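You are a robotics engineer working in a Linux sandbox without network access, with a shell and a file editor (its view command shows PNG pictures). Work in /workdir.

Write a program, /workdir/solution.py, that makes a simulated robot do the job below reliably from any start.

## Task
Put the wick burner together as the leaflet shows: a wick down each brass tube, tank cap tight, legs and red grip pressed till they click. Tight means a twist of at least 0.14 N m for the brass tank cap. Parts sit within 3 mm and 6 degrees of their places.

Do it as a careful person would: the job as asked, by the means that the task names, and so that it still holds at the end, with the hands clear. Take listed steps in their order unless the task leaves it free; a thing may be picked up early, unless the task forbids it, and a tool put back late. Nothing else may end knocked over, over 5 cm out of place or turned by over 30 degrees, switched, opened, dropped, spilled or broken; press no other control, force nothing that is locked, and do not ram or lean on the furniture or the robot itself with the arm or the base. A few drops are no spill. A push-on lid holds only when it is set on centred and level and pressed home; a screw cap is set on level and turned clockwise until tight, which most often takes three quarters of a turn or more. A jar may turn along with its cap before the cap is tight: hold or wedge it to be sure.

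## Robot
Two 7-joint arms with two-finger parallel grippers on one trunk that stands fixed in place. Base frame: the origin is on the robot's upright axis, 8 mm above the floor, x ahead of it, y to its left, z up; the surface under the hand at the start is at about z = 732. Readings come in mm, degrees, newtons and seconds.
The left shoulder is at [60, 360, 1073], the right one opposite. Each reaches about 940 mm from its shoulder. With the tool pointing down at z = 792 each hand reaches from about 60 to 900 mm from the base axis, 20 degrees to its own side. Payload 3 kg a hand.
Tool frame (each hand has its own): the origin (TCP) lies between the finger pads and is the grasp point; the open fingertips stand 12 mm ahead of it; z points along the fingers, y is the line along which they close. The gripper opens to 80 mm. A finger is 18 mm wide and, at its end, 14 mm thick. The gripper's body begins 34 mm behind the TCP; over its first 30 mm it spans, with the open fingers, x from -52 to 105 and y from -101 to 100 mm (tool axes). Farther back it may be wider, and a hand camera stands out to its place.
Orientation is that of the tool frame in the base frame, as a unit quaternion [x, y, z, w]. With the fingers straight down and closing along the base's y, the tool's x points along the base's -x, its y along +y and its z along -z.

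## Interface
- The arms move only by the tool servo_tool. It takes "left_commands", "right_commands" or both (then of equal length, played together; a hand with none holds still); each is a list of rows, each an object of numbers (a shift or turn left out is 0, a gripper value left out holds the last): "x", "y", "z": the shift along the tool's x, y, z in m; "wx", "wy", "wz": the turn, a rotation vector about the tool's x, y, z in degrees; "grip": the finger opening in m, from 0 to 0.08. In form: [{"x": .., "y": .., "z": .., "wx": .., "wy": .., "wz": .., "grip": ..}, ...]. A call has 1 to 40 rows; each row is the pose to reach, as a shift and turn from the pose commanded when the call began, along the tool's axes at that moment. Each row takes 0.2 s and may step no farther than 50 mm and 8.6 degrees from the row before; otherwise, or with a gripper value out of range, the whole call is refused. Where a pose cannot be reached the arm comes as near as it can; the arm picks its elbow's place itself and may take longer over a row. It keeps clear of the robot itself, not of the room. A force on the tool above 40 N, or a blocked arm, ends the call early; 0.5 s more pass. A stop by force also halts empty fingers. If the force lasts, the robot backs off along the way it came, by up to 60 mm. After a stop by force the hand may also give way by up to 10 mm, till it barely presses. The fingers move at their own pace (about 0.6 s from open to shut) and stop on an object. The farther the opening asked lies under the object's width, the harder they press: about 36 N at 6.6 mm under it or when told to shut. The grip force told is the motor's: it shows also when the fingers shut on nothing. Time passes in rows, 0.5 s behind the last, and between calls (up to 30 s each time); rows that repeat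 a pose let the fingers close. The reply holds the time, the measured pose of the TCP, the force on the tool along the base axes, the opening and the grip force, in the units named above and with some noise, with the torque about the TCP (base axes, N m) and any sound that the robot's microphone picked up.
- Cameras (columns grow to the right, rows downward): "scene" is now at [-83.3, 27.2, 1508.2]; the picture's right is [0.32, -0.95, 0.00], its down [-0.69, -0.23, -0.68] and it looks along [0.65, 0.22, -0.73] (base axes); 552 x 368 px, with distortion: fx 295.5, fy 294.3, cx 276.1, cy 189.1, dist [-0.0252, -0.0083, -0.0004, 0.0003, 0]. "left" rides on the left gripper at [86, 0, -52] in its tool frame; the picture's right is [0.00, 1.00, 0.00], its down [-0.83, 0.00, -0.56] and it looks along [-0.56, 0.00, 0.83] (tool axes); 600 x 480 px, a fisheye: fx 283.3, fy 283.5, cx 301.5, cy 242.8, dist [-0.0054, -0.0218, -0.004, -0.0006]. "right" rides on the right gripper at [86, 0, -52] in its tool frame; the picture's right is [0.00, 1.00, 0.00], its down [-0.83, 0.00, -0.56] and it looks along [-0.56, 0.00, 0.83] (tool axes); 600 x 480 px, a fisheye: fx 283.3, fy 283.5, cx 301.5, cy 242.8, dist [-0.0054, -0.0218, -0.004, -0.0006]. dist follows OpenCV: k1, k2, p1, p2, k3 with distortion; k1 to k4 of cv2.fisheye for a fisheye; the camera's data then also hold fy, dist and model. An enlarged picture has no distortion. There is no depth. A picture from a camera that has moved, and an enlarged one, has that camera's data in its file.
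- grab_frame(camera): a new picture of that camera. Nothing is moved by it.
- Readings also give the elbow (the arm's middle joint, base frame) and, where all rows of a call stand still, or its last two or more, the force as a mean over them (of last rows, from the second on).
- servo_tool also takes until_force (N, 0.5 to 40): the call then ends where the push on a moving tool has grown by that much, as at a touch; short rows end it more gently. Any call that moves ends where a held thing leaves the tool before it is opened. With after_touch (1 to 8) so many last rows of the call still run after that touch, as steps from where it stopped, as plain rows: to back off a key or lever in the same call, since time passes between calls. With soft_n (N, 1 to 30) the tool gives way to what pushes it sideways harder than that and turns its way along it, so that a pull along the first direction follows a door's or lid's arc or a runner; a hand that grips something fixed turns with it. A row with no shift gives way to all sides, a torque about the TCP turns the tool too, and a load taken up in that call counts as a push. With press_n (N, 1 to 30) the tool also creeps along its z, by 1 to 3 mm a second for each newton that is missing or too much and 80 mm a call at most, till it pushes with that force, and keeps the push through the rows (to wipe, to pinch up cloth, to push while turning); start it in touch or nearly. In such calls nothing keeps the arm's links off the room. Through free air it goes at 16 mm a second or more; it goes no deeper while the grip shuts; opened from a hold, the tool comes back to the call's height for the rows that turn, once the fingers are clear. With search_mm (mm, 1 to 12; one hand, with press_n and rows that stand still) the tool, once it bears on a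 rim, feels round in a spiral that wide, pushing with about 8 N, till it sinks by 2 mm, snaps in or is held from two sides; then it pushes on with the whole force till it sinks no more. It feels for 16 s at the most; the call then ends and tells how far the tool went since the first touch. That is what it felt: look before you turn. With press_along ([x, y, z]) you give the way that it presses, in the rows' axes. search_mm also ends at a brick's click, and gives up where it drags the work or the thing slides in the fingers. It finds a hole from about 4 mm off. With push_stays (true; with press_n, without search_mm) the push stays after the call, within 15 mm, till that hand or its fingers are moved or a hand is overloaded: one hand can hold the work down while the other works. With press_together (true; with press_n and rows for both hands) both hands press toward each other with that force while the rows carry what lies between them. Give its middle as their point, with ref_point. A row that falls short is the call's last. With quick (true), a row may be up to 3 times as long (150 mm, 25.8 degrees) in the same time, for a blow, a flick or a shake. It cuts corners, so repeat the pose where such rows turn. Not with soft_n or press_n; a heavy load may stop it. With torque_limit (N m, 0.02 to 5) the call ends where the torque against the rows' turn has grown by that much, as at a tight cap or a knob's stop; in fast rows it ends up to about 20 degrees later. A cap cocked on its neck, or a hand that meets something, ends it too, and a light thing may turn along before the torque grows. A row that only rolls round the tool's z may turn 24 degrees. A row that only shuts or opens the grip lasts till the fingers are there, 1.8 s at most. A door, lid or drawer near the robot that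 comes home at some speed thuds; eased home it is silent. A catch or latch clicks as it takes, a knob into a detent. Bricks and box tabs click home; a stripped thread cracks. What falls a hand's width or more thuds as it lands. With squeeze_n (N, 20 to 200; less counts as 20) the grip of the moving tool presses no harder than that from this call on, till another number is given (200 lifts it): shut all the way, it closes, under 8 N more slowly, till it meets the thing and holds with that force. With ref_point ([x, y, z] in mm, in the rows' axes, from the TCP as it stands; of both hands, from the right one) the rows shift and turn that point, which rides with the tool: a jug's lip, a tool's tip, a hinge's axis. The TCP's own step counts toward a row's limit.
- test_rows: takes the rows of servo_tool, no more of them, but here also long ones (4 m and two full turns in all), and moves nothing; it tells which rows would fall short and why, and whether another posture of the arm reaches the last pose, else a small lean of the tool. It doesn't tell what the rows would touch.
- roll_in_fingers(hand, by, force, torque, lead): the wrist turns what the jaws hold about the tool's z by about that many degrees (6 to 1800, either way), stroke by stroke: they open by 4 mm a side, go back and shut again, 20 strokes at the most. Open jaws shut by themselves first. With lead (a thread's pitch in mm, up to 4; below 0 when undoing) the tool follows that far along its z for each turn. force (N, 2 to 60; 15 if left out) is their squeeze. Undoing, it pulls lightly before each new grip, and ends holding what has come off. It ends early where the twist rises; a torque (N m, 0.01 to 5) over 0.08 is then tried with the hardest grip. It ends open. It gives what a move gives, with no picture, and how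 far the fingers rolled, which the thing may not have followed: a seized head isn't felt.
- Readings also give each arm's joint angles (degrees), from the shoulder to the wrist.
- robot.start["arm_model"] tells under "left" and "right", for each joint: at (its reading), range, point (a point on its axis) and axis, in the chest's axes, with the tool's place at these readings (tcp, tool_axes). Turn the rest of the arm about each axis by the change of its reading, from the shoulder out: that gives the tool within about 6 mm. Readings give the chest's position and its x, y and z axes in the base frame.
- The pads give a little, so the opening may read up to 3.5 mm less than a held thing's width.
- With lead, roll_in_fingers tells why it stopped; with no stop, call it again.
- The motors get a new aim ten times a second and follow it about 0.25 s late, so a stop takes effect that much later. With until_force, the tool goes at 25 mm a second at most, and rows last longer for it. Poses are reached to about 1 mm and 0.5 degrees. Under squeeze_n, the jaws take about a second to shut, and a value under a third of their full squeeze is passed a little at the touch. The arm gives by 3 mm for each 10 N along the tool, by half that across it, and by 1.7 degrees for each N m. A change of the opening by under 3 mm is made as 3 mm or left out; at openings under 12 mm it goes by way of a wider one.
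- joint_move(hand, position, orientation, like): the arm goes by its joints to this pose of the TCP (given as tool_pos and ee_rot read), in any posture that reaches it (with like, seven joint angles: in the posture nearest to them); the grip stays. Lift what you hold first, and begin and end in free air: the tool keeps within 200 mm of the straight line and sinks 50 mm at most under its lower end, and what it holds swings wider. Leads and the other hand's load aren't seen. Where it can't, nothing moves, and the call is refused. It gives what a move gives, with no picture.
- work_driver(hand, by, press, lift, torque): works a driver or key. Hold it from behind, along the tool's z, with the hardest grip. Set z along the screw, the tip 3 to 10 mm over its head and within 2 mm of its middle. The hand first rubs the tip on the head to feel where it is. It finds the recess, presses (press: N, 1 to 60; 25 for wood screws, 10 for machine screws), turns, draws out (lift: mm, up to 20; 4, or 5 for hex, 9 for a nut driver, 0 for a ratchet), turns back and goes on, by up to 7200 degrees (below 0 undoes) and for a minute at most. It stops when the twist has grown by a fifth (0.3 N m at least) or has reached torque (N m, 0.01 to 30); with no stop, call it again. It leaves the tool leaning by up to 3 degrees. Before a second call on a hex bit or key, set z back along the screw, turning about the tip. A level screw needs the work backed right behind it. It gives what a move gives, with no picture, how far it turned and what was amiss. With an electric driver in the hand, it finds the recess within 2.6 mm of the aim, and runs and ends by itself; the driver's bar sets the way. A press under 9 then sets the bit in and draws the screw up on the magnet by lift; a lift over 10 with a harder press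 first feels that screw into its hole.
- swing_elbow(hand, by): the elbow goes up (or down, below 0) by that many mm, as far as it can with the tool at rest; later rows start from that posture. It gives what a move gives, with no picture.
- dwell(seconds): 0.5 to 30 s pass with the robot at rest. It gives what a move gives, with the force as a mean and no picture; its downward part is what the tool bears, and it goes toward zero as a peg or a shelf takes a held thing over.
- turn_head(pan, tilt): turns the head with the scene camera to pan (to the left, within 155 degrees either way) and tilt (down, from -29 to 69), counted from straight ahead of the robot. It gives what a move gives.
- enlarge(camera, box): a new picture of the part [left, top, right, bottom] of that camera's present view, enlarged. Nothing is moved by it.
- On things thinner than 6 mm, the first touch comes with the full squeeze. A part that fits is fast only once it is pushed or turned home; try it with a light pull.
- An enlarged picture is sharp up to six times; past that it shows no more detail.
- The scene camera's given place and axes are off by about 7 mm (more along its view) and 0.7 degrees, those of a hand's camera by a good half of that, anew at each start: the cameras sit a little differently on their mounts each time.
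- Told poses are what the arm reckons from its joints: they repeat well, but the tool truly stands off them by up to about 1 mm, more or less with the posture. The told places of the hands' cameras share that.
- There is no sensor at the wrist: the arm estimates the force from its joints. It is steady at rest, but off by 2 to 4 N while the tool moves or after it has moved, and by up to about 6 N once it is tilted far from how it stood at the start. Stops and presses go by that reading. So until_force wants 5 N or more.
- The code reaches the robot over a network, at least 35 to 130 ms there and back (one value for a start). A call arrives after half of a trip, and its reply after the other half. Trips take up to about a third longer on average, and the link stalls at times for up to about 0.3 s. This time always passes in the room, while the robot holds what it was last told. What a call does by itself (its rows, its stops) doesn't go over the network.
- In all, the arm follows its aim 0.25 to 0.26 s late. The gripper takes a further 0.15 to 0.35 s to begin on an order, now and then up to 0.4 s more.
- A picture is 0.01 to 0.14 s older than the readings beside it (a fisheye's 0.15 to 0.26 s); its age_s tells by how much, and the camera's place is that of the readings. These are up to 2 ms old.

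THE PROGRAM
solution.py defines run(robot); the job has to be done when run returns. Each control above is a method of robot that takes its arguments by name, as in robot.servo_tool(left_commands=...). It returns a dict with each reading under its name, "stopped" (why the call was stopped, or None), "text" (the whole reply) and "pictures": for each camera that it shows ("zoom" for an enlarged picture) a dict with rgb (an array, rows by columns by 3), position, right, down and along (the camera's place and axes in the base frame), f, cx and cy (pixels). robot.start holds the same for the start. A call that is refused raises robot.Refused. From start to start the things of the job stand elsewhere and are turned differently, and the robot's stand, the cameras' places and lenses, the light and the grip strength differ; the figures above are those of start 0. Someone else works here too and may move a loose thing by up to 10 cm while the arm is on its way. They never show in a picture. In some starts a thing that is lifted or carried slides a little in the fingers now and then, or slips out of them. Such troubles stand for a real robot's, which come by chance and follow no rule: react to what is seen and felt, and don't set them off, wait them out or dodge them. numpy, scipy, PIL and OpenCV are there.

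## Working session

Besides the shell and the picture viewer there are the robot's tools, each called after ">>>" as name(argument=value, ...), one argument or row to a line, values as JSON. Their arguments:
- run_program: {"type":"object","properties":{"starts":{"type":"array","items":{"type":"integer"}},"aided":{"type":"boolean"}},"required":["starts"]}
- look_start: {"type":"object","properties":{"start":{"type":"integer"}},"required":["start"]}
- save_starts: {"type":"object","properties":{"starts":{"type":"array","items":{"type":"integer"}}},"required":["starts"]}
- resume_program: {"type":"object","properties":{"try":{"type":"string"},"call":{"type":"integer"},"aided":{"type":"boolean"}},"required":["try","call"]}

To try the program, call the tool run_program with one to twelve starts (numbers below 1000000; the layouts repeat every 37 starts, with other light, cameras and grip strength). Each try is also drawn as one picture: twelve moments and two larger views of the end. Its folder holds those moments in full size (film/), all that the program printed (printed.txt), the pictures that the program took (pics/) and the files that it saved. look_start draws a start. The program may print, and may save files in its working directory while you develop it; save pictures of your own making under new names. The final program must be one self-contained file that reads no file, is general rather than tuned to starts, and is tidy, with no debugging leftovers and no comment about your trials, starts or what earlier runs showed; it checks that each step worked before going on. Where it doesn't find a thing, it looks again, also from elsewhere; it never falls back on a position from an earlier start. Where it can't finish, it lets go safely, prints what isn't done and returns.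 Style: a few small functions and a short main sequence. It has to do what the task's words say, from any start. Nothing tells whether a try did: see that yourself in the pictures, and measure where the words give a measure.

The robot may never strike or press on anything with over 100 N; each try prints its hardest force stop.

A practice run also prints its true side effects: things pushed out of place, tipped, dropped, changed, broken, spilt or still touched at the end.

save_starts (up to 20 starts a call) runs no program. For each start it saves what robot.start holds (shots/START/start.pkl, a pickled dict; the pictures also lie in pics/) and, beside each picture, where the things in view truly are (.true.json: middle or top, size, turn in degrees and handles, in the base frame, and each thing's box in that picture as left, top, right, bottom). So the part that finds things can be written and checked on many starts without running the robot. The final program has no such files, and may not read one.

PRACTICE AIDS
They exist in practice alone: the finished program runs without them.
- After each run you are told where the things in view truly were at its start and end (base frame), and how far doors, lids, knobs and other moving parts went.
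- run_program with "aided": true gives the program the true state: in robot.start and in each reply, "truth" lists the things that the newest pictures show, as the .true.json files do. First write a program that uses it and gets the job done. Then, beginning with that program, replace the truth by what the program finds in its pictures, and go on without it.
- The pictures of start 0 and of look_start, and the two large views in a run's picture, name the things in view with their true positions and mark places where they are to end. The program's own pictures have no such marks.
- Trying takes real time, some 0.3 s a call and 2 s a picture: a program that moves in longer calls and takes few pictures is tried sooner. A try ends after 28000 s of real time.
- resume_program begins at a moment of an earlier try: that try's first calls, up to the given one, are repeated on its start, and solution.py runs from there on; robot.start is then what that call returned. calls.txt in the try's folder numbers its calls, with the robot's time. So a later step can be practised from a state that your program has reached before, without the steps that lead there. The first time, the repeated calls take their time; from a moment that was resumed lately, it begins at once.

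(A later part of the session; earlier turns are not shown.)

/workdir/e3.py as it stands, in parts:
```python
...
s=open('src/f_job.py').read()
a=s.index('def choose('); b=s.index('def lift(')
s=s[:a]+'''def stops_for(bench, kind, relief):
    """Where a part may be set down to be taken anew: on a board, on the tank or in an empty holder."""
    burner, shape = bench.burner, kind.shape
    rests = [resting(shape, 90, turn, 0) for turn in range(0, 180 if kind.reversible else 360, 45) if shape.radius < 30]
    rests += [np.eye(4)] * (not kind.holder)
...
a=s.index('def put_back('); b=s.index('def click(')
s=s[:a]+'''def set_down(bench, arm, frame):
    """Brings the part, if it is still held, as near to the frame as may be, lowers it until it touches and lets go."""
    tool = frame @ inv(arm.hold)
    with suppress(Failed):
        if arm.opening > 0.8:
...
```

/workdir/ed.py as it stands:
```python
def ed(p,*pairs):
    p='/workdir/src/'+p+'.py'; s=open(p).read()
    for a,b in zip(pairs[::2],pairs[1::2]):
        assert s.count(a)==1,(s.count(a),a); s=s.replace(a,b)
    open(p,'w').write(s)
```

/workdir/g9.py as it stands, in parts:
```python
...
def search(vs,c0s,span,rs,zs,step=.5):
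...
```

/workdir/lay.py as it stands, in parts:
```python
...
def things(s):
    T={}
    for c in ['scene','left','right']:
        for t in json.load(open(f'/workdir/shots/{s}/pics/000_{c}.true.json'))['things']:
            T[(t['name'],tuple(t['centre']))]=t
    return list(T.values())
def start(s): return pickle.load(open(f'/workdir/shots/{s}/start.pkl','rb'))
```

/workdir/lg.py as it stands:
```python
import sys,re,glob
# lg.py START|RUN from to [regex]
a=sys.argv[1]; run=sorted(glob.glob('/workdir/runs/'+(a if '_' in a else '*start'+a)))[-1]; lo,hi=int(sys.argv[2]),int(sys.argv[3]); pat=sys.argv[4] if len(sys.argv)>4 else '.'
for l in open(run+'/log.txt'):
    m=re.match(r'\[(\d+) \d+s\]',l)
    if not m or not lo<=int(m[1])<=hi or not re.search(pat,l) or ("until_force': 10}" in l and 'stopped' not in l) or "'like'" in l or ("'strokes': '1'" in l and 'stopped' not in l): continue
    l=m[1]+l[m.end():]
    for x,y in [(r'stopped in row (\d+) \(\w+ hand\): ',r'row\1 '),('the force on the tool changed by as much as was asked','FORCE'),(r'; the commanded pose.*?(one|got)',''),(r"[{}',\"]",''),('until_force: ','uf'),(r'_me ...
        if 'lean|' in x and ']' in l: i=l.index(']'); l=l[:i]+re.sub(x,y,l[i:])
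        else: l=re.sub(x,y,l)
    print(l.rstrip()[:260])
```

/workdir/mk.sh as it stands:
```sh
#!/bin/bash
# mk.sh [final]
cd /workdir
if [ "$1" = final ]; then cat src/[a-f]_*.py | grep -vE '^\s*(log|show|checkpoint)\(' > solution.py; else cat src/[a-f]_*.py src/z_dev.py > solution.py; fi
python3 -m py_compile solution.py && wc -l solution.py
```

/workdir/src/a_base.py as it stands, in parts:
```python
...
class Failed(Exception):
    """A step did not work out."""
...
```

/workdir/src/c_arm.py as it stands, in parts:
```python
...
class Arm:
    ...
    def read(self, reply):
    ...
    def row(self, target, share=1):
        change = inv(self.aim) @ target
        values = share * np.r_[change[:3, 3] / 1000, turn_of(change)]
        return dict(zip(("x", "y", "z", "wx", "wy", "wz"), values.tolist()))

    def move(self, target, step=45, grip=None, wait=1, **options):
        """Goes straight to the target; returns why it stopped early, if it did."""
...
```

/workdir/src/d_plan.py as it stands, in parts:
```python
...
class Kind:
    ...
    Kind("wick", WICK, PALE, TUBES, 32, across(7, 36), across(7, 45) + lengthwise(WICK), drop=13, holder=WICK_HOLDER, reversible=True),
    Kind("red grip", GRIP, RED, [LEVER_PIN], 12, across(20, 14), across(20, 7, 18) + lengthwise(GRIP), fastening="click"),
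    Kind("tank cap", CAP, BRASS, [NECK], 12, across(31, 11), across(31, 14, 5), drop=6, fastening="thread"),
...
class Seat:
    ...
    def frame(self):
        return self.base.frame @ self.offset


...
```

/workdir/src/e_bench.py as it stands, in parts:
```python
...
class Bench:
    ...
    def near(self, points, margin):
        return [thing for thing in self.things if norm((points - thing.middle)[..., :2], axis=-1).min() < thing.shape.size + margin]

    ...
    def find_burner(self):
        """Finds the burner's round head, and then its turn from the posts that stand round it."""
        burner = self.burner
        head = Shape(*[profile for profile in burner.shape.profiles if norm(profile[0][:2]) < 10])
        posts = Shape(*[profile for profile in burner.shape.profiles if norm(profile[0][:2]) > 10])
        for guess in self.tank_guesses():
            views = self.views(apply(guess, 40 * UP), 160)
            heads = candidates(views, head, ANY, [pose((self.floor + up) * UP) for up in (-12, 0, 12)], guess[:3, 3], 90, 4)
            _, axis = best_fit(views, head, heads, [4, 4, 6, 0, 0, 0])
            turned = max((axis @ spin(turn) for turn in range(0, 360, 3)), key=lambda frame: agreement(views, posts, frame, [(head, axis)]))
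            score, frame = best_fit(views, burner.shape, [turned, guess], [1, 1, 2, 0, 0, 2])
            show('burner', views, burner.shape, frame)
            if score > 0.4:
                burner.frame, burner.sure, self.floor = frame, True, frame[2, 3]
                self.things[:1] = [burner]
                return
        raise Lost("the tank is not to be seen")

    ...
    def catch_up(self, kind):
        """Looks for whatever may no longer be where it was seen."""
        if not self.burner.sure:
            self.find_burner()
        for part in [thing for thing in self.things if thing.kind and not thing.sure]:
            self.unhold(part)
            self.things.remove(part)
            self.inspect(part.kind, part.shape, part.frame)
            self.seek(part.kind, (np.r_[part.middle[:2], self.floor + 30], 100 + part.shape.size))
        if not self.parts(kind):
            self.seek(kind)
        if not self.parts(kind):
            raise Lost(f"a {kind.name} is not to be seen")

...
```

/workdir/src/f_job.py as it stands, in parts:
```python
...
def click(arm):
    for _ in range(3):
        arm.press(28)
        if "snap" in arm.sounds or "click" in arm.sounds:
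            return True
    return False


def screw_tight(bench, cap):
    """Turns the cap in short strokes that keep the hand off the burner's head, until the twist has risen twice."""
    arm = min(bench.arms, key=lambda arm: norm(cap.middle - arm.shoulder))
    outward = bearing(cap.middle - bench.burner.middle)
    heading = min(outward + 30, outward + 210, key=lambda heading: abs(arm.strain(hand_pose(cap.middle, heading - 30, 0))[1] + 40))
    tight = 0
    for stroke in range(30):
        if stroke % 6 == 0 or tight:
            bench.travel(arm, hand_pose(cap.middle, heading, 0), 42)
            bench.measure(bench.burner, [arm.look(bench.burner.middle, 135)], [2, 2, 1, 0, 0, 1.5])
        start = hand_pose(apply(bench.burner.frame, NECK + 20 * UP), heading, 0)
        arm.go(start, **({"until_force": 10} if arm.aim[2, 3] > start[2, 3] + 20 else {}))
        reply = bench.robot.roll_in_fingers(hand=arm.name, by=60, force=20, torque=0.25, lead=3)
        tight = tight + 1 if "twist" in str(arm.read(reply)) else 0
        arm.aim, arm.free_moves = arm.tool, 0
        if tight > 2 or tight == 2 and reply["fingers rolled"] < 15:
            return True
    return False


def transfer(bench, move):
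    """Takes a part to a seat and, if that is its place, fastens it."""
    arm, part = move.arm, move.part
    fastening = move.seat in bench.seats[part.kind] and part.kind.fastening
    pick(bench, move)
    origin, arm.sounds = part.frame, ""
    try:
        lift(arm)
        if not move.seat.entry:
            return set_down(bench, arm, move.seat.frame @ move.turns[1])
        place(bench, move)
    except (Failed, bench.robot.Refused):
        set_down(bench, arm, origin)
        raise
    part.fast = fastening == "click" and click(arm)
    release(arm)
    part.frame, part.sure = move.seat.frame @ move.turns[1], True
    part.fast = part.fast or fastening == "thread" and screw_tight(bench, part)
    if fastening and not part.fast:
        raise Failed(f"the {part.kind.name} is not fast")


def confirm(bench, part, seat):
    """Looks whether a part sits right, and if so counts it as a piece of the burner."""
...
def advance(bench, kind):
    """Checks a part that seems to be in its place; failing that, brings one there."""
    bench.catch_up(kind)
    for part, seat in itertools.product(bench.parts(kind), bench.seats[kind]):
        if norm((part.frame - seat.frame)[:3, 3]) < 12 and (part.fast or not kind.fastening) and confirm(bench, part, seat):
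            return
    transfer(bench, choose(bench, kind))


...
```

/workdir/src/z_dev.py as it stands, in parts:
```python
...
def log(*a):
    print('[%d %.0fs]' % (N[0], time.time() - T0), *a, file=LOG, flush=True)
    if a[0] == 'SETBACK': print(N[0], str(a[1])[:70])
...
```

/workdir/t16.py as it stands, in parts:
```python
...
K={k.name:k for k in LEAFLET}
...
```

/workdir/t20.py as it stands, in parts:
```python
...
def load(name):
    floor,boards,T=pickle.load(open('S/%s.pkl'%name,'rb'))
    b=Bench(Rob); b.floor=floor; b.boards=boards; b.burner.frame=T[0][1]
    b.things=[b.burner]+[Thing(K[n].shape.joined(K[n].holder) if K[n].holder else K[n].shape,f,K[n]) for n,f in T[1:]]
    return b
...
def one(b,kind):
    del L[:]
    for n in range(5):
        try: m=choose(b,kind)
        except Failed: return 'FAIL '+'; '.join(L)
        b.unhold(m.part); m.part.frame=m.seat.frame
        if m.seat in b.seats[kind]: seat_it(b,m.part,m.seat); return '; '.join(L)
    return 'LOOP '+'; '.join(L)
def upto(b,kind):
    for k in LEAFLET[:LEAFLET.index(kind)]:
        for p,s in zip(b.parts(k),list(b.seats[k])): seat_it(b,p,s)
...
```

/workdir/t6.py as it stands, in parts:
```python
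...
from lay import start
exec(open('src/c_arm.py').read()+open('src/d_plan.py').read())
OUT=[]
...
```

>>> run_program(
  starts=[115],
  aided=true,
)

```text
start 115: the program ran to its end; ended at 5 s after 5 calls; force stops 0; side effects: none; picture: runs/024_start115/film.png
truly, at the start (base frame, mm): wick burner tank middle [704.0, 22.0, 778.0], turned -93.0 degrees; cotton wick middle [572.0, 447.0, 769.0], turned 0.0 degrees; cotton wick middle [602.0, 447.0, 769.0], turned 0.0 degrees; cotton wick middle [632.0, 447.0, 769.0], turned 0.0 degrees; cotton wick middle [662.0, 447.0, 769.0], turned 0.0 degrees; cotton wick middle [692.0, 447.0, 769.0], turned 0.0 degrees; cotton wick middle [722.0, 447.0, 769.0], turned 0.0 degrees; cotton wick middle [752.0, 447.0, 769.0], turned 0.0 degrees; cotton wick middle [782.0, 448.0, 769.0], turned 0.0 degrees; small pierced sleeve middle [610.0, -285.0, 776.0], turned -180.0 degrees; large pierced sleeve middle [730.0, -195.0, 776.0], turned -180.0 degrees; burner jacket middle [728.0, -345.0, 788.0], turned -180.0 degrees; flame spreader middle [605.0, -210.0, 758.0], turned -180.0 degrees; pan ring middle [733.0, 295.0, 756.0], turned 177.0 degrees; burner leg middle [575.0, -400.0, 822.0], turned -180.0 degrees; burner leg middle [625.0, -400.0, 822.0], turned -180.0 degrees
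truly, at the end (base frame, mm): wick burner tank middle [704.0, 22.0, 778.0], turned -93.0 degrees; cotton wick middle [572.0, 447.0, 769.0], turned 0.0 degrees; cotton wick middle [602.0, 447.0, 769.0], turned 0.0 degrees; cotton wick middle [632.0, 447.0, 769.0], turned 0.0 degrees; cotton wick middle [662.0, 447.0, 769.0], turned 0.0 degrees; cotton wick middle [692.0, 447.0, 769.0], turned 0.0 degrees; cotton wick middle [722.0, 447.0, 769.0], turned 0.0 degrees; cotton wick middle [752.0, 447.0, 769.0], turned 0.0 degrees; cotton wick middle [782.0, 448.0, 769.0], turned 0.0 degrees; small pierced sleeve middle [610.0, -285.0, 776.0], turned -180.0 degrees; large pierced sleeve middle [730.0, -195.0, 776.0], turned -180.0 degrees; burner jacket middle [728.0, -345.0, 788.0], turned -180.0 degrees; flame spreader middle [605.0, -210.0, 758.0], turned -180.0 degrees; pan ring middle [733.0, 295.0, 756.0], turned 177.0 degrees; burner leg middle [575.0, -400.0, 822.0], turned -180.0 degrees; burner leg middle [625.0, -400.0, 822.0], turned -180.0 degrees
```

```bash
cd /workdir && ./mk.sh; ls runs/024_start115/pics; python3 - <<'E'
import cv2,glob,numpy as np
I=[cv2.imread(f) for f in sorted(glob.glob('/workdir/runs/024_start115/pics/*zoom*')) if not f.endswith('json')]
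cv2.imwrite('/workdir/v/a.png',np.hstack([cv2.resize(i,(800,560),interpolation=cv2.INTER_CUBIC) for i in I]))
E
```

```text
1268 solution.py
000_left.json
000_left.png
000_right.json
000_right.png
000_scene.json
000_scene.png
004_zoom.json
004_zoom.png
005_zoom.json
005_zoom.png
```

View /workdir/v/a.png

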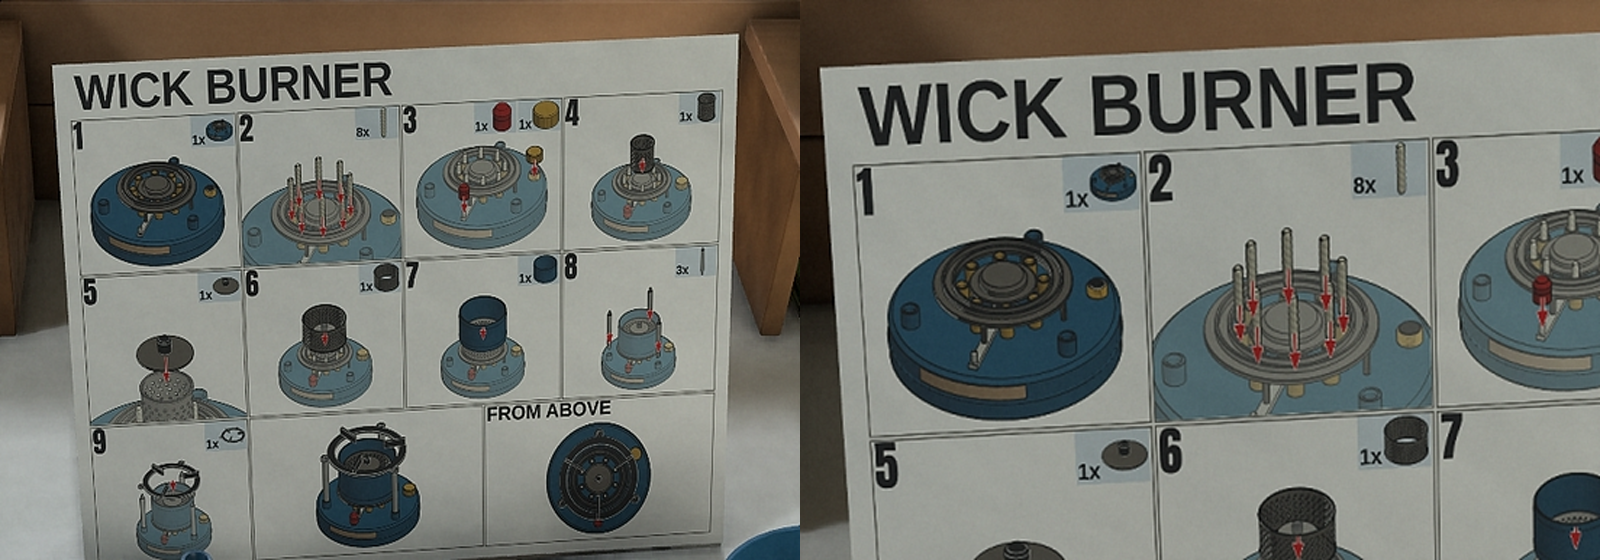

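```bash
cd /workdir && for d in runs/02[23]_*; do echo -n "${d#runs/} "; grep "'lead': 3" $d/log.txt | sed -E "s/.*'fingers rolled': '([0-9.-]+)'.*/\1/; s/\.0//" | tr '\n' ' '; grep -o "'stopped': '[^']*'" <(grep "'lead': 3" $d/log.txt) | sort | uniq -c | cut -c6-40 | tr '\n' ' '; grep "CONFIRM tank cap" $d/log.txt | cut -d' ' -f6-12; done; python3 lg.py 023_start112 335 375 | cut -c1-150; cat x0.py | head -40
```

```text
022_start39 60 60 60 60 60 60 60 60 60 60 60 60 60 60 60 2 60 2 2  3 'stopped': 'the twist at the wri [-0.19 -0.1   0.69] 0.1 ['0.88',
022_start43 60 60 60 60 60 60 60 60 60 60 60 60 60 60 48 22 2  3 'stopped': 'the twist at the wri [-1.04  1.83  1.38] 0.4 ['0.90',
022_start48 60 60 60 60 60 60 60 60 60 60 60 60 60 60 60 2 11  2 'stopped': 'the twist at the wri [-0.97 -0.74  0.56] 0.4 ['0.82', '0.83']
022_start56 60 60 60 60 60 60 60 60 60 60 60 60 60 60 60 2 2  2 'stopped': 'the twist at the wri [ 0.81 -0.16  1.38] 0.2 ['0.84',
022_start61 60 60 60 60 60 60 60 60 60 60 60 60 60 60 60 11 22 21  3 'stopped': 'the twist at the wri [-0.14 -0.94  0.78] 0.4 ['0.83', '0.79']
022_start64 60 60 60 60 60 60 60 60 60 60 60 60 60 60 48 15 48  3 'stopped': 'the twist at the wri [-0.42  0.58  0.85] 0.3 ['0.86',
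022_start83 60 60 60 60 60 60 60 60 60 60 60 60 60 60 60 11 17 17  3 'stopped': 'the twist at the wri [ 0.43  1.39 -0.6 ] 0.5
022_start87 60 60 60 60 60 60 60 60 60 60 60 60 60 60 60 2 11  2 'stopped': 'the twist at the wri [-0.33  0.61  0.05] 0.2 ['0.85',
022_start91 60 60 60 60 60 60 60 60 60 60 60 60 60 60 48 2  2 'stopped': 'the twist at the wri [0.2  0.06 0.57] 0.2 ['0.88', '0.82']
022_start92 60 60 60 60 60 60 60 60 60 60 60 60 60 60 60 11 11  2 'stopped': 'the twist at the wri [ 1.11  1.57 -1.02] 0.4 ['0.84',
022_start95 60 60 60 60 60 60 60 60 60 60 60 60 60 60 51 22 22  3 'stopped': 'the twist at the wri [0.29 0.47 1.47] 0.2 ['0.86', '0.79']
022_start96 60 60 60 60 60 60 60 60 60 60 60 60 60 60 48 1  2 'stopped': 'the twist at the wri [0.89 0.05 1.98] 0.6 ['0.78', '0.76']
023_start112 60 60 60 60 60 60 60 60 60 60 60 60 60 60 60 2 2  2 'stopped': 'the twist at the wri [-0.3  -0.21  3.06] 0.3 ['0.85',
023_start114 60 60 60 60 60 60 60 60 60 60 60 60 60 60 60 1 2  2 'stopped': 'the twist at the wri [ 0.02 -0.03  1.56] 0.8 ['0.78',
023_start115 60 60 60 60 60 60 60 60 60 60 60 60 60 60 60 2 1  2 'stopped': 'the twist at the wri [0.03 1.28 0.53] 0.2 ['0.78', '0.86']
023_start116 60 60 60 60 60 60 60 60 60 60 60 60 60 60 60 11 2  2 'stopped': 'the twist at the wri [ 0.02 -0.23  0.69] 0.2 ['0.85',
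023_start118 60 60 60 60 60 60 60 60 60 60 60 60 60 60 51 1  2 'stopped': 'the twist at the wri [ 0.07 -0.27  0.59] 0.6 ['0.79',
023_start119 60 60 60 60 60 60 60 60 60 60 60 60 60 60 60 1 2  2 'stopped': 'the twist at the wri [1.08 0.84 1.92] 0.7 ['0.76', '0.71']
023_start121 60 60 60 60 60 60 60 60 60 60 60 60 60 60 60 1 2  2 'stopped': 'the twist at the wri [ 0.84 -0.03  0.88] 0.7 ['0.82',
023_start126 60 60 60 60 60 60 60 60 60 60 60 60 60 60 60 2 17 17  3 'stopped': 'the twist at the wri [-0.84 -0.24  0.91] 0.1 ['0.84', '0.89']
023_start127 60 60 60 60 60 60 60 60 60 60 60 60 60 60 60 17 18 12  3 'stopped': 'the twist at the wri [-0.43  0.11 -0.38] 0.1 ['0.87', '0.84']
023_start131 60 60 60 60 60 60 60 60 60 60 60 60 60 60 42 18 21  3 'stopped': 'the twist at the wri [ 0.66  0.53 -0.32] 0.4 ['0.86',
023_start134 60 60 60 60 60 60 60 60 60 60 60 60 60 60 60 2 2  2 'stopped': 'the twist at the wri [ 0.63  1.48 -0.91] 0.4 ['0.83',
023_start136 60 60 60 60 60 60 60 60 60 60 60 60 60 60 60 1 12  2 'stopped': 'the twist at the wri [0.23 1.01 0.19] 0.2 ['0.85', '0.85']
338 o085 r122 [0.67] [690.4 -228.7 747.4] lean 0.0 d [-0.7 0.6 -0.0] rot [0. 0. -0.3]
353 o086 r122 [0.66] [690.3 -228.8 747.6] lean 0.0 d [-0.0 -0.0 0.2] rot [0. 0. -0.2]
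368 o087 r122 [0.64] [690.0 -228.9 747.5] lean 0.0 d [-0.3 -0.0 -0.0] rot [0. 0. 0.3]
import numpy as np, cv2, pickle
from scipy.spatial.transform import Rotation as Rot
def tool_rot(head, tilt=0.0):
    return (Rot.from_euler('z', head, degrees=True)*Rot.from_euler('y', 180+tilt, degrees=True)).as_matrix()
def project(p, P):
    d=(np.asarray(P,float)-p['position'])@np.array([p['right'],p['down'],p['along']]).T
    x,y=d[...,0]/d[...,2],d[...,1]/d[...,2]
    if p.get('model')=='fisheye':
        r=np.hypot(d[...,0],d[...,1])+1e-9; t=np.arctan2(r,d[...,2]); k=p['dist']
        s=t*(1+k[0]*t**2+k[1]*t**4+k[2]*t**6+k[3]*t**8)/r; x,y=d[...,0]*s,d[...,1]*s
    elif p.get('model')=='radial':
        k=p['dist']; r2=x*x+y*y; s=1+k[0]*r2+k[1]*r2*r2; x,y=x*s,y*s
    return np.stack([p['cx']+p['f']*x,p['cy']+p.get('fy',p['f'])*y],-1)
class X:
    def __init__(s,robot): s.r=robot; s.st=dict(robot.start)
    def upd(s,r): s.st.update(r); return r
    def pose(s,h): return np.array(s.st[h+'_tool_pos'],float), Rot.from_quat(s.st[h+'_ee_rot']).as_matrix()
    def move(s,h,pos,R=None,step=40,grip=None,hold=0,**kw):
        p0,R0=s.pose(h)
        if R is None: R=R0
        d=R0.T@(np.array(pos,float)-p0); w=Rot.from_matrix(R0.T@R).as_rotvec(degrees=True)
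        n=int(max(1,np.ceil(np.linalg.norm(d)/step),np.ceil(np.linalg.norm(w)/8)))
        rows=[dict(zip(['x','y','z','wx','wy','wz'],map(float,np.r_[d/1000,w]*min(i,n)/n))) for i in range(1,n+1+hold)]
        if grip is not None: rows[0]['grip']=grip/1000
        r=s.upd(s.r.servo_tool(**{h+'_commands':rows},**kw))
        print('move',h,np.round(pos,1),'->',r[h+'_tool_pos'],'rot err',np.round(Rot.from_matrix(s.pose(h)[1]@R.T).as_rotvec(degrees=True),2),r[h+'_wrist_force'],r[h+'_opening'],r['stopped'],list(r['pictures']),r['time'],r[h+'_joint angles'])
        return r
    def look(s,h,target,dist,head,tilt):
        R=tool_rot(head,tilt); cam=np.array(target)-dist*R@np.array([-.563,0,.826])
        return s.move(h,cam-R@np.array([86,0,-52.]),R)
    def frame(s,h): return s.r.grab_frame(camera=h)['pictures'][h]
    def zoom(s,h,p,P,half):
        u,v=project(p,P); return s.r.enlarge(camera=h,box=[int(u-half*1.25),int(v-half),int(u+half*1.25),int(v+half)])['pictures']['zoom']
```

```bash
cd /workdir && grep "'lead': 3" runs/023_start112/log.txt | tail -1 | cut -c1-20;  grep "'lead': 3" runs/023_start115/log.txt | tail -1 | cut -c1-20; grep "'lead': 3" runs/023_start131/log.txt | tail -1 | cut -c1-20; python3 - <<'E'
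import glob,re,numpy as np
R=[]
for f in glob.glob('/workdir/runs/02[23]_*/log.txt'):
    for l in open(f):
        m=re.search(r'CONFIRM (.*?) \[(.*?)\] ([\d.]+) \[(.*)\]',l)
        if m: e=np.array(m[2].split(),float); R.append((m[1],np.linalg.norm(e),e,float(m[3]),np.mean([float(x) for x in re.findall(r'[\d.]+',m[4])]),f[14:-8]))
for k in dict.fromkeys(r[0] for r in R):
    S=[r for r in R if r[0]==k]; E=np.array([r[2] for r in S])
    print(k,len(S),'top',np.sort([r[1] for r in S])[-3:].round(1),'z %.1f+-%.1f'%(E[:,2].mean(),E[:,2].std()),'lean max',max(r[3] for r in S),'score min %.2f'%min(r[4] for r in S))
E
cat > solution.py <<'E'
def run(robot):
    def cap():
        t=robot.grab_frame(camera=h)['truth']; return [x for x in t if 'cap' in str(x)[:60]]
    h=min(('left','right'),key=lambda h: robot.start[h+'_tool_pos'][2])
    def go(rows,**k): return robot.servo_tool(**{h+'_commands':rows},**k)
    go([{'grip':0},{},{},{}],squeeze_n=20); r=go([{'grip':0},{},{},{}],squeeze_n=200)
    c=cap(); print(c); t0=r[h+'_ft_torque'][2]; print('grip',r[h+'_gripper_force'],'t0',t0)
    for way,n in ((1,6),(-1,16)):
        out=[]
        for k in range(n):
            r=go([{'wz':way*.8}]*3); t=r[h+'_ft_torque'][2]-t0
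            out.append('%.2f/%s'%(t,[v for k,v in cap()[0].items() if 'turn' in k or 'yaw' in k][0]))
            if way>0 and abs(t)>.3: break
        print(way,' '.join(out))
E
```

```text
[381 1220s]    r t83
[413 1391s]    r t96
[376 1277s]    r t87
wick 192 top [2.7 2.8 3. ] z 0.0+-0.9 lean max 1.5 score min 0.58
red grip 24 top [2.1 2.1 2.6] z 0.0+-0.9 lean max 0.6 score min 0.71
tank cap 24 top [2.4 2.5 3.1] z 0.7+-0.9 lean max 0.8 score min 0.73
small sleeve 24 top [2.1 2.3 2.7] z 0.8+-0.8 lean max 0.5 score min 0.73
flame spreader 24 top [2.  2.1 2.5] z -0.2+-1.0 lean max 0.9 score min 0.72
large sleeve 24 top [2.  2.1 2.2] z 0.6+-0.7 lean max 0.4 score min 0.76
jacket 23 top [1.7 2.  2.7] z -0.7+-0.7 lean max 0.5 score min 0.73
leg 69 top [2.6 2.7 2.9] z -0.5+-0.9 lean max 0.5 score min 0.59
pan ring 23 top [2.1 2.2 2.3] z -0.2+-0.7 lean max 0.8 score min 0.58
```

>>> resume_program(
  try="023_start112",
  call=381,
  aided=true,
)

```text
start 112: the program crashed; ended at 837 s after 5 calls; force stops 0; side effects: stove cap is still touched; picture: runs/025_start112/film.png
truly, at the start (base frame, mm): wick burner tank middle [691.0, -229.0, 791.0], turned -89.0 degrees; cotton wick middle [551.0, 186.0, 782.0], turned 1.0 degrees; cotton wick middle [581.0, 187.0, 782.0], turned 1.0 degrees; cotton wick middle [611.0, 187.0, 782.0], turned 1.0 degrees; cotton wick middle [641.0, 188.0, 782.0], turned 1.0 degrees; cotton wick middle [671.0, 188.0, 782.0], turned 1.0 degrees; cotton wick middle [701.0, 189.0, 782.0], turned 1.0 degrees; cotton wick middle [731.0, 189.0, 782.0], turned 1.0 degrees; cotton wick middle [761.0, 190.0, 782.0], turned 1.0 degrees; small pierced sleeve middle [578.0, -562.0, 789.0], turned 83.0 degrees; large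 pierced sleeve middle [716.0, -453.0, 789.0], turned -179.0 degrees; burner jacket middle [717.0, -603.0, 801.0], turned -179.0 degrees; flame spreader middle [592.0, -470.0, 771.0], turned -179.0 degrees; pan ring middle [659.0, 22.0, 769.0], turned -179.0 degrees; burner leg middle [565.0, -661.0, 835.0], turned -179.0 degrees; burner leg middle [615.0, -660.0, 835.0], turned -179.0 degrees
truly, at the end (base frame, mm): wick burner tank middle [691.0, -230.0, 791.0], turned -89.0 degrees; cotton wick middle [731.0, -245.0, 821.0], turned -56.0 degrees; cotton wick middle [708.0, -268.0, 820.0], turned -24.0 degrees; cotton wick middle [730.0, -213.0, 820.0], turned -25.0 degrees; cotton wick middle [676.0, -269.0, 820.0], turned -25.0 degrees; cotton wick middle [651.0, -247.0, 821.0], turned -48.0 degrees; cotton wick middle [707.0, -190.0, 820.0], turned -16.0 degrees; cotton wick middle [674.0, -190.0, 821.0], turned -39.0 degrees; cotton wick middle [651.0, -214.0, 820.0], turned -41.0 degrees; small pierced sleeve middle [578.0, -562.0, 789.0], turned 83.0 degrees; large pierced sleeve middle [716.0, -453.0, 789.0], turned -179.0 degrees; burner jacket middle [717.0, -603.0, 801.0], turned -179.0 degrees; flame spreader middle [592.0, -470.0, 771.0], turned -179.0 degrees; pan ring middle [659.0, 22.0, 769.0], turned -179.0 degrees; burner leg middle [565.0, -661.0, 835.0], turned -179.0 degrees; burner leg middle [615.0, -660.0, 835.0], turned -179.0 degrees
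[]
grip 42.4 t0 -0.18
Traceback (most recent call last):
  File "solution.py", line 12, in run
    out.append('%.2f/%s'%(t,[v for k,v in cap()[0].items() if 'turn' in k or 'yaw' in k][0]))
                                          ~~~~~^^^
IndexError: list index out of range
```

```bash
cd /workdir && cat > solution.py <<'E'
def run(robot):
    h=min(('left','right'),key=lambda h: robot.start[h+'_tool_pos'][2])
    def go(rows,**k): return robot.servo_tool(**{h+'_commands':rows},**k)
    def sweep(name,step,n,stop=9):
        out=[]
        for k in range(n):
            r=go([{'wz':step}]*3); t=r[h+'_ft_torque'][2]
            out.append('%.1f:%.2f'%(r[h+'_joint angles'][6]-j0,t)+(' '+str(r.get('heard')) if r.get('heard') else ''))
            if abs(t)>stop: break
        print(name,' '.join(out))
    j0=robot.start[h+'_joint angles'][6]
    sweep('open back',-3,5); sweep('open fwd',3,3)
    go([{'grip':0},{},{},{}],squeeze_n=20); r=go([{'grip':0},{},{},{}],squeeze_n=200)
    sweep('undo',-.6,12); sweep('undo',-4,9); sweep('do',4,7); sweep('do',1,45,1.2)
E
```

```text
(no output)
```

>>> resume_program(
  try="023_start112",
  call=381,
  aided=true,
)

```text
start 112: the program ran to its end; ended at 930 s after 83 calls; force stops 0; side effects: stove cap is still touched; picture: runs/026_start112/film.png
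truly, at the start (base frame, mm): wick burner tank middle [691.0, -229.0, 791.0], turned -89.0 degrees; cotton wick middle [551.0, 186.0, 782.0], turned 1.0 degrees; cotton wick middle [581.0, 187.0, 782.0], turned 1.0 degrees; cotton wick middle [611.0, 187.0, 782.0], turned 1.0 degrees; cotton wick middle [641.0, 188.0, 782.0], turned 1.0 degrees; cotton wick middle [671.0, 188.0, 782.0], turned 1.0 degrees; cotton wick middle [701.0, 189.0, 782.0], turned 1.0 degrees; cotton wick middle [731.0, 189.0, 782.0], turned 1.0 degrees; cotton wick middle [761.0, 190.0, 782.0], turned 1.0 degrees; small pierced sleeve middle [578.0, -562.0, 789.0], turned 83.0 degrees; large pierced sleeve middle [716.0, -453.0, 789.0], turned -179.0 degrees; burner jacket middle [717.0, -603.0, 801.0], turned -179.0 degrees; flame spreader middle [592.0, -470.0, 771.0], turned -179.0 degrees; pan ring middle [659.0, 22.0, 769.0], turned -179.0 degrees; burner leg middle [565.0, -661.0, 835.0], turned -179.0 degrees; burner leg middle [615.0, -660.0, 835.0], turned -179.0 degrees
truly, at the end (base frame, mm): wick burner tank middle [677.0, -227.0, 791.0], turned -83.0 degrees; cotton wick middle [719.0, -238.0, 820.0], turned -50.0 degrees; cotton wick middle [699.0, -264.0, 821.0], turned -18.0 degrees; cotton wick middle [715.0, -206.0, 820.0], turned -19.0 degrees; cotton wick middle [667.0, -268.0, 821.0], turned -19.0 degrees; cotton wick middle [640.0, -249.0, 821.0], turned -42.0 degrees; cotton wick middle [690.0, -186.0, 820.0], turned -10.0 degrees; cotton wick middle [656.0, -189.0, 820.0], turned -33.0 degrees; cotton wick middle [637.0, -216.0, 820.0], turned -35.0 degrees; small pierced sleeve middle [578.0, -562.0, 789.0], turned 83.0 degrees; large pierced sleeve middle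 [716.0, -453.0, 789.0], turned -179.0 degrees; burner jacket middle [717.0, -603.0, 801.0], turned -179.0 degrees; flame spreader middle [592.0, -470.0, 771.0], turned -179.0 degrees; pan ring middle [659.0, 22.0, 769.0], turned -179.0 degrees; burner leg middle [565.0, -661.0, 835.0], turned -179.0 degrees; burner leg middle [615.0, -660.0, 835.0], turned -179.0 degrees
open back -2.4:-0.33 -5.3:0.00 -7.9:-0.28 -10.6:-0.06 -13.4:-0.21
open fwd -10.5:-0.25 -8.1:-0.33 -5.2:-0.42
undo -5.3:-0.70 -5.9:-0.73 -6.4:-0.61 -7.0:-0.49 -7.5:-0.47 -8.0:-0.50 -8.6:-0.57 -9.1:-0.65 -9.7:-0.48 -10.2:-0.36 -10.8:-0.28 -11.3:-0.37
undo -15.0:-0.38 -18.7:-0.45 -22.4:-0.15 -26.0:-0.35 -29.4:-0.64 -33.1:-0.99 -36.6:-0.93 -40.2:-0.87 -43.7:-1.06
do -40.8:-0.37 -37.0:-0.37 -33.4:-0.27 -29.9:-0.23 -26.2:-0.19 -22.8:-0.04 -19.3:-0.08
do -18.1:-0.19 -17.5:-0.07 -16.4:-0.02 -15.9:0.02 -14.8:0.07 -14.1:-0.12 -13.0:0.00 -12.3:0.07 -11.3:-0.01 -10.4:-0.18 -9.4:-0.06 -8.9:0.00 -7.8:-0.03 -7.0:-0.02 -6.3:0.19 -5.4:0.41 -4.3:0.38 -3.5:0.49 -2.6:0.39 -1.8:0.17 -1.0:0.28 -0.1:0.21 0.9:0.33 1.9:0.26 2.7:0.18 3.5:0.23 4.7:0.29 5.5:0.19 7.0:-0.22 7.3:0.00 8.6:-0.25 9.5:-0.35 10.4:-0.11 11.2:-0.03 12.3:0.05 13.0:0.03 14.1:0.10 14.7:0.05 15.5:0.06 16.5:-0.02 17.6:0.01 18.2:-0.04 19.1:0.01 20.0:0.18 21.0:0.06
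```

```bash
cd /workdir && cat > solution.py <<'E'
import numpy as np
def run(robot):
    h=min(('left','right'),key=lambda h: robot.start[h+'_tool_pos'][2])
    def go(rows,**k): return robot.servo_tool(**{h+'_commands':rows},**k)
    def truth(): return robot.enlarge(camera=h,box=[200,100,400,300])['truth']
    T=truth(); print(str(T)[:300]); print([list(t.values())[0] for t in T])
    def yaws(): return '/'.join('%.1f'%[v for k,v in t.items() if 'turn' in k or 'yaw' in k][0] for t in truth() if 'tank' in str(t))
    def sweep(name,step,n,stop=9):
        out=[]
        for k in range(n):
            r=go([{'wz':step}]*3); t=np.mean([robot.dwell(seconds=2)[h+'_ft_torque'][2] for _ in range(3)])
            out.append('%.0f:%.2f(%s)'%(r[h+'_joint angles'][6]-j0,t,yaws())+(' '+str(r.get('heard')) if r.get('heard') else ''))
        print(name,' '.join(out))
    j0=robot.start[h+'_joint angles'][6]
    print('rest',[robot.dwell(seconds=1)[h+'_ft_torque'][2] for _ in range(10)])
    sweep('open fwd',8,4)
    go([{'grip':0},{},{},{}],squeeze_n=20); r=go([{'grip':0},{},{},{}],squeeze_n=200)
    sweep('undo',-1,6); sweep('undo',-4,4); sweep('do',4,4); sweep('do',2,14)
E
```

```text
(no output)
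```

>>> resume_program(
  try="023_start112",
  call=381,
  aided=true,
)

```text
start 112: the program ran to its end; ended at 1135 s after 173 calls; force stops 0; side effects: stove cap is still touched; picture: runs/027_start112/film.png
truly, at the start (base frame, mm): wick burner tank middle [691.0, -229.0, 791.0], turned -89.0 degrees; cotton wick middle [551.0, 186.0, 782.0], turned 1.0 degrees; cotton wick middle [581.0, 187.0, 782.0], turned 1.0 degrees; cotton wick middle [611.0, 187.0, 782.0], turned 1.0 degrees; cotton wick middle [641.0, 188.0, 782.0], turned 1.0 degrees; cotton wick middle [671.0, 188.0, 782.0], turned 1.0 degrees; cotton wick middle [701.0, 189.0, 782.0], turned 1.0 degrees; cotton wick middle [731.0, 189.0, 782.0], turned 1.0 degrees; cotton wick middle [761.0, 190.0, 782.0], turned 1.0 degrees; small pierced sleeve middle [578.0, -562.0, 789.0], turned 83.0 degrees; large pierced sleeve middle [716.0, -453.0, 789.0], turned -179.0 degrees; burner jacket middle [717.0, -603.0, 801.0], turned -179.0 degrees; flame spreader middle [592.0, -470.0, 771.0], turned -179.0 degrees; pan ring middle [659.0, 22.0, 769.0], turned -179.0 degrees; burner leg middle [565.0, -661.0, 835.0], turned -179.0 degrees; burner leg middle [615.0, -660.0, 835.0], turned -179.0 degrees
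truly, at the end (base frame, mm): wick burner tank middle [691.0, -230.0, 791.0], turned -89.0 degrees; cotton wick middle [731.0, -245.0, 820.0], turned -56.0 degrees; cotton wick middle [708.0, -268.0, 820.0], turned -24.0 degrees; cotton wick middle [730.0, -213.0, 820.0], turned -25.0 degrees; cotton wick middle [676.0, -269.0, 820.0], turned -25.0 degrees; cotton wick middle [652.0, -247.0, 821.0], turned -48.0 degrees; cotton wick middle [707.0, -190.0, 820.0], turned -16.0 degrees; cotton wick middle [674.0, -190.0, 821.0], turned -40.0 degrees; cotton wick middle [651.0, -214.0, 821.0], turned -41.0 degrees; small pierced sleeve middle [578.0, -562.0, 789.0], turned 83.0 degrees; large pierced sleeve middle [716.0, -453.0, 789.0], turned -179.0 degrees; burner jacket middle [717.0, -603.0, 801.0], turned -179.0 degrees; flame spreader middle [592.0, -470.0, 771.0], turned -179.0 degrees; pan ring middle [659.0, 22.0, 769.0], turned -179.0 degrees; burner leg middle [565.0, -661.0, 835.0], turned -179.0 degrees; burner leg middle [615.0, -660.0, 835.0], turned -179.0 degrees
[{'name': 'wick burner tank', 'centre': [691.0, -230.0, 791.0], 'size': [244.0, 244.0, 88.0], 'yaw': -89.0, 'tilt': 0, 'foot_top_z': [747.0, 835.0]}, {'name': 'cotton wick', 'centre': [731.0, -245.0, 820.0], 'size': [7.0, 7.0, 50.0], 'yaw': -56.0, 'tilt': 0, 'foot_top_z': [795.0, 846.0]}, {'name': '
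['wick burner tank', 'cotton wick', 'cotton wick', 'cotton wick', 'cotton wick', 'cotton wick', 'cotton wick', 'cotton wick', 'cotton wick', 'small pierced sleeve', 'large pierced sleeve', 'burner jacket', 'flame spreader', 'pan ring', 'burner leg', 'burner leg']
rest [-0.2, -0.19, -0.19, -0.2, -0.2, -0.2, -0.2, -0.2, -0.21, -0.2]
open fwd 7:-0.17(-89.0) 14:-0.17(-89.0) 22:-0.27(-89.0) 28:-0.28(-89.0)
undo 28:-0.26(-89.0) 27:-0.56(-89.0) 26:-0.45(-89.0) 25:-0.18(-89.0) 24:-0.12(-89.0) 24:-0.15(-89.0)
undo 20:-0.31(-89.0) 16:-0.35(-89.0) 13:-0.36(-89.0) 9:-0.43(-89.0)
do 12:-0.26(-89.0) 16:-0.30(-89.0) 19:-0.28(-89.0) 23:-0.25(-89.0)
do 25:-0.21(-89.0) 26:-0.17(-89.0) 28:0.34(-89.0) 29:0.41(-89.0) 31:0.36(-89.0) 33:0.23(-89.0) 35:0.11(-89.0) 37:-0.15(-89.0) 39:0.26(-89.0) 41:-0.02(-89.0) 43:-0.06(-89.0) 44:-0.06(-89.0) 46:-0.22(-89.0) 48:-0.31(-89.0)
```

```bash
cd /workdir && grep "'lead': 3" runs/022_start96/log.txt | tail -2 | cut -c1-20; sed -i "s/    T=truth(); print(str(T)\[:300\]).*/    print([t for t in truth() if 'cap' in t['name']])/; s/'%.0f:%.2f(%s)'%(r\[h+'_joint angles'\]\[6\]-j0,t,yaws())/'%.0f:%.2f(%s %.1f)'%(r[h+'_joint angles'][6]-j0,t,yaws(),r[h+'_opening'])/; s/for _ in range(3)\])/for _ in range(1)])/; s/'%.1f'%\[v/'%.0f'%[v/" solution.py; cat solution.py | sed -n 6,12p
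```

```text
[351 1220s]    r t78
[356 1249s]    r t80
    print([t for t in truth() if 'cap' in t['name']])
    def yaws(): return '/'.join('%.0f'%[v for k,v in t.items() if 'turn' in k or 'yaw' in k][0] for t in truth() if 'tank' in str(t))
    def sweep(name,step,n,stop=9):
        out=[]
        for k in range(n):
            r=go([{'wz':step}]*3); t=np.mean([robot.dwell(seconds=2)[h+'_ft_torque'][2] for _ in range(1)])
            out.append('%.0f:%.2f(%s %.1f)'%(r[h+'_joint angles'][6]-j0,t,yaws(),r[h+'_opening'])+(' '+str(r.get('heard')) if r.get('heard') else ''))
```

>>> resume_program(
  try="022_start96",
  call=356,
  aided=true,
)

```text
start 96: the program ran to its end; ended at 953 s after 109 calls; force stops 0; side effects: stove cap is still touched; picture: runs/028_start96/film.png
truly, at the start (base frame, mm): wick burner tank middle [703.0, 39.0, 789.0], turned -96.0 degrees; cotton wick middle [688.0, 465.0, 780.0], turned -10.0 degrees; cotton wick middle [717.0, 459.0, 780.0], turned -10.0 degrees; cotton wick middle [747.0, 454.0, 780.0], turned -10.0 degrees; cotton wick middle [776.0, 449.0, 780.0], turned -10.0 degrees; cotton wick middle [806.0, 443.0, 780.0], turned -10.0 degrees; cotton wick middle [835.0, 438.0, 780.0], turned -10.0 degrees; cotton wick middle [865.0, 432.0, 780.0], turned -10.0 degrees; small pierced sleeve middle [561.0, -256.0, 787.0], turned 170.0 degrees; large pierced sleeve middle [695.0, -189.0, 787.0], turned 170.0 degrees; burner jacket middle [666.0, -336.0, 799.0], turned 170.0 degrees; flame spreader middle [569.0, -181.0, 769.0], turned 170.0 degrees; pan ring middle [759.0, 304.0, 767.0], turned 66.0 degrees; burner leg middle [506.0, -363.0, 833.0], turned 170.0 degrees; burner leg middle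 [555.0, -372.0, 833.0], turned 170.0 degrees; burner leg middle [538.0, -325.0, 833.0], turned 170.0 degrees
truly, at the end (base frame, mm): wick burner tank middle [703.0, 39.0, 789.0], turned -96.0 degrees; cotton wick middle [691.0, 80.0, 818.0], turned -47.0 degrees; cotton wick middle [663.0, 26.0, 818.0], turned -46.0 degrees; cotton wick middle [665.0, 59.0, 818.0], turned -48.0 degrees; small pierced sleeve middle [561.0, -256.0, 787.0], turned 170.0 degrees; large pierced sleeve middle [695.0, -189.0, 787.0], turned 170.0 degrees; burner jacket middle [666.0, -336.0, 799.0], turned 170.0 degrees; flame spreader middle [569.0, -181.0, 769.0], turned 170.0 degrees; pan ring middle [759.0, 304.0, 767.0], turned 66.0 degrees; burner leg middle [506.0, -363.0, 833.0], turned 170.0 degrees; burner leg middle [555.0, -372.0, 833.0], turned 170.0 degrees; burner leg middle [538.0, -325.0, 833.0], turned 170.0 degrees; brass tank cap middle [744.0, -53.0, 802.0], turned -79.0 degrees; red lever grip middle [604.0, 49.0, 811.0], turned -91.0 degrees; burner parts board middle [631.0, -259.0, 763.0], turned 170.0 degrees; leaflet middle [991.0, -146.0, 878.0], turned -94.0 degrees
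[]
rest [0.25, 0.25, 0.23, 0.23, 0.24, 0.23, 0.23, 0.25, 0.24, 0.22]
open fwd 7:0.15(-96 45.5) 15:0.15(-96 45.5) 22:0.24(-96 45.5) 29:0.18(-96 45.5)
undo 29:0.21(-96 29.4) 28:0.08(-96 29.4) 27:0.05(-96 29.4) 26:-0.01(-96 29.4) 25:0.02(-96 29.4) 24:0.03(-96 29.4)
undo 20:0.04(-96 29.4) 17:0.18(-96 29.4) 13:0.11(-96 29.4) 9:0.08(-96 29.4)
do 13:0.22(-96 29.4) 16:0.28(-96 29.4) 20:0.36(-96 29.4) 23:0.38(-96 29.4)
do 25:0.38(-96 29.4) 27:0.60(-96 29.4) 29:0.57(-96 29.4) 30:0.56(-96 29.4) 32:0.46(-96 29.6) 34:0.46(-96 29.9) 36:0.52(-96 29.9) 38:0.47(-96 29.9) 40:0.33(-96 29.9) 42:0.40(-96 29.9) 44:0.29(-96 29.9) 46:0.28(-96 29.9) 48:0.25(-96 29.6) 50:0.12(-96 29.4)
```

```bash
cd /workdir
cat x3.py; cat > t23.py <<'E'
from t20 import *
import shutil
for f in sorted(glob.glob('runs/02[23]_*/B.pkl')): shutil.copy(f,'S/%s.pkl'%f[5:-6])
for f in sorted(glob.glob('S/02[23]*.pkl'))[int(sys.argv[1])::2]:
    out=[]
    for order in (('red grip','tank cap'),('tank cap','red grip')):
        b=load(f[2:-4]); upto(b,K['red grip']); r={k:one(b,K[k]) for k in order}
        out.append(' '.join(';'.join(x.split()[0] for x in r[k].split('; ')) for k in sorted(r)))
    print(f[11:-4],' | '.join(out),flush=True)
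E
export OMP_NUM_THREADS=1; (python3 t23.py 0 > o1.txt 2>&1 & sleep 3; python3 t23.py 1 > o2.txt 2>&1; wait); cat o1.txt o2.txt
```

```text
# EXPERIMENT: deliberate drops with the real recovery
DROP = {'wick': 4}
_place, rng = place, np.random.default_rng()
def place(bench, move):
    arm, name = move.arm, move.part.kind.name
    if DROP.get(name) and move.seat.base is bench.burner and DROP.get('last') != (name, len(bench.seats[move.part.kind])):
        DROP[name] -= 1; DROP['last'] = (name, len(bench.seats[move.part.kind]))
        target = move.tools()[1]
        way = arm.way(arm.aim, target, bench.clearance(arm, target), apply(arm.hold, arm.part.shape.edges[:, :3]))
        a, b = way[0], way[0].copy(); b[:3, 3] += rng.uniform(0.02, 1) * (way[-1] - a)[:3, 3]
        arm.go(a); n = int(norm((b - a)[:3, 3]) / 20) + 2
        rows = [arm.row(b, (j + 1) / n) for j in range(n)]; rows[-2]['grip'] = min(80, arm.width + 12) / 1000
        arm.read(bench.robot.servo_tool(**{arm.name + '_commands': rows})); arm.aim = arm.tool
        arm.move(raised(arm.aim, 20)); arm.shut()
        raise Failed('DEV DROP')
    _place(bench, move)
_install2 = install
def install(bench, kind):
    if kind.name not in ('wick', 'red grip'): raise Lost('DEV END')
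    try: _install2(bench, kind)
    except (Failed, Lost) as e: log('SETBACK', 'GAVE UP %s' % e)
WICKS = 8
39 4+2 7+6 | 4+2 7+6
48 5+1 13+10 | 5+1 13+10
61 15+3;11+11 5+1 | 15+3;11+11 5+1
83 6+3;11+16 12+2 | 6+3;4+23 12+2
91 22+15 8+3 | 22+15 8+3
95 9+1;8+15 9+5 | 9+1;8+15 9+5
112 4+1 11+2 | 4+1 11+2
115 4+2 11+4 | 4+2 11+4
118 4+2 23+8 | 4+2 23+8
121 4+2 8+2 | 4+2 8+2
127 6+2 7+2 | 6+2 7+2
134 5+1 7+6 | 5+1 7+6
43 5+27 5+1 | 5+27 5+1
56 6+18 14+6 | 6+18 14+6
64 4+23 12+9 | 4+23 12+9
87 4+2 11+3 | 4+2 11+3
92 9+2 12+1 | 9+2 12+1
96 6+15 6+4 | 6+15 6+4
114 5+1 7+4 | 5+1 7+4
116 6+1 12+2 | 6+1 12+2
119 5+2 11+2 | 5+2 11+2
126 4+1 11+6 | 4+1 11+6
131 4+2 7+3 | 4+2 7+3
136 5+1 7+3 | 5+1 7+3
```

```bash
cd /workdir && python3 - <<'E'
from ed import ed
s=open('src/d_plan.py').read().split('\n')
i=next(k for k,l in enumerate(s) if 'Kind("red grip"' in l); s[i],s[i+1]=s[i+1],s[i]; open('src/d_plan.py','w').write('\n'.join(s))
ed('f_job','until the twist has risen twice."""','until the twist rises thrice in a row."""',
'''        if tight > 2 or tight == 2 and reply["fingers rolled"] < 15:''','''        if tight == 3:''',
'''    """Takes a part to a seat and, if that is its place, fastens it."""
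    arm, part = move.arm, move.part
    fastening = move.seat in bench.seats[part.kind] and part.kind.fastening
''','''    """Takes a part to a seat and, if it is to click there, presses it home."""
    arm, part = move.arm, move.part
    clicks = move.seat in bench.seats[part.kind] and part.kind.fastening == "click"
''',
'''    part.fast = fastening == "click" and click(arm)''','''    part.fast = clicks and click(arm)''',
'''    part.fast = part.fast or fastening == "thread" and screw_tight(bench, part)
    if fastening and not part.fast:
        raise Failed(f"the {part.kind.name} is not fast")''','''    if clicks and not part.fast:
        raise Failed(f"the {part.kind.name} does not click")''',
'''    """Checks a part that seems to be in its place; failing that, brings one there."""''','''    """Finishes and checks a part that seems to be in its place; failing that, brings one there."""''',
'''        if norm((part.frame - seat.frame)[:3, 3]) < 12 and (part.fast or not kind.fastening) and confirm(bench, part, seat):
            return
''','''        if norm((part.frame - seat.frame)[:3, 3]) < 12:
            part.fast = part.fast or kind.fastening == "thread" and screw_tight(bench, part)
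            if (part.fast or not kind.fastening) and confirm(bench, part, seat):
                return
''')
ed('e_bench','''                burner.frame, burner.sure, self.floor = frame, True, frame[2, 3]
''','''                for rider in [thing for thing in self.things[1:] if norm((thing.middle - burner.middle)[:2]) < 110]:
                    rider.frame = frame @ inv(burner.frame) @ rider.frame
                burner.frame, burner.sure, self.floor = frame, True, frame[2, 3]
''',
'''        """Looks for whatever may no longer be where it was seen."""
        if not self.burner.sure:
            self.find_burner()
        for part in [thing for thing in self.things if thing.kind and not thing.sure]:
''','''        """Looks for whatever may no longer be where it was seen, and for the loose parts next to it."""
        if not self.burner.sure:
            self.find_burner()
        doubtful = [thing for thing in self.things if thing.kind and not thing.sure]
        beside = [thing for part in doubtful for thing in self.near(part.middle, 50) if thing.kind and not thing.kind.holder]
        for part in dict.fromkeys(beside + doubtful):
''')
E
./mk.sh; sed -i "s/DROP = {'wick': 4}/DROP = {'wick': 6}/; s/not in ('wick', 'red grip')/not in ('wick',)/" x3.py; cat x3.py >> solution.py
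```

```text
1273 solution.py
```

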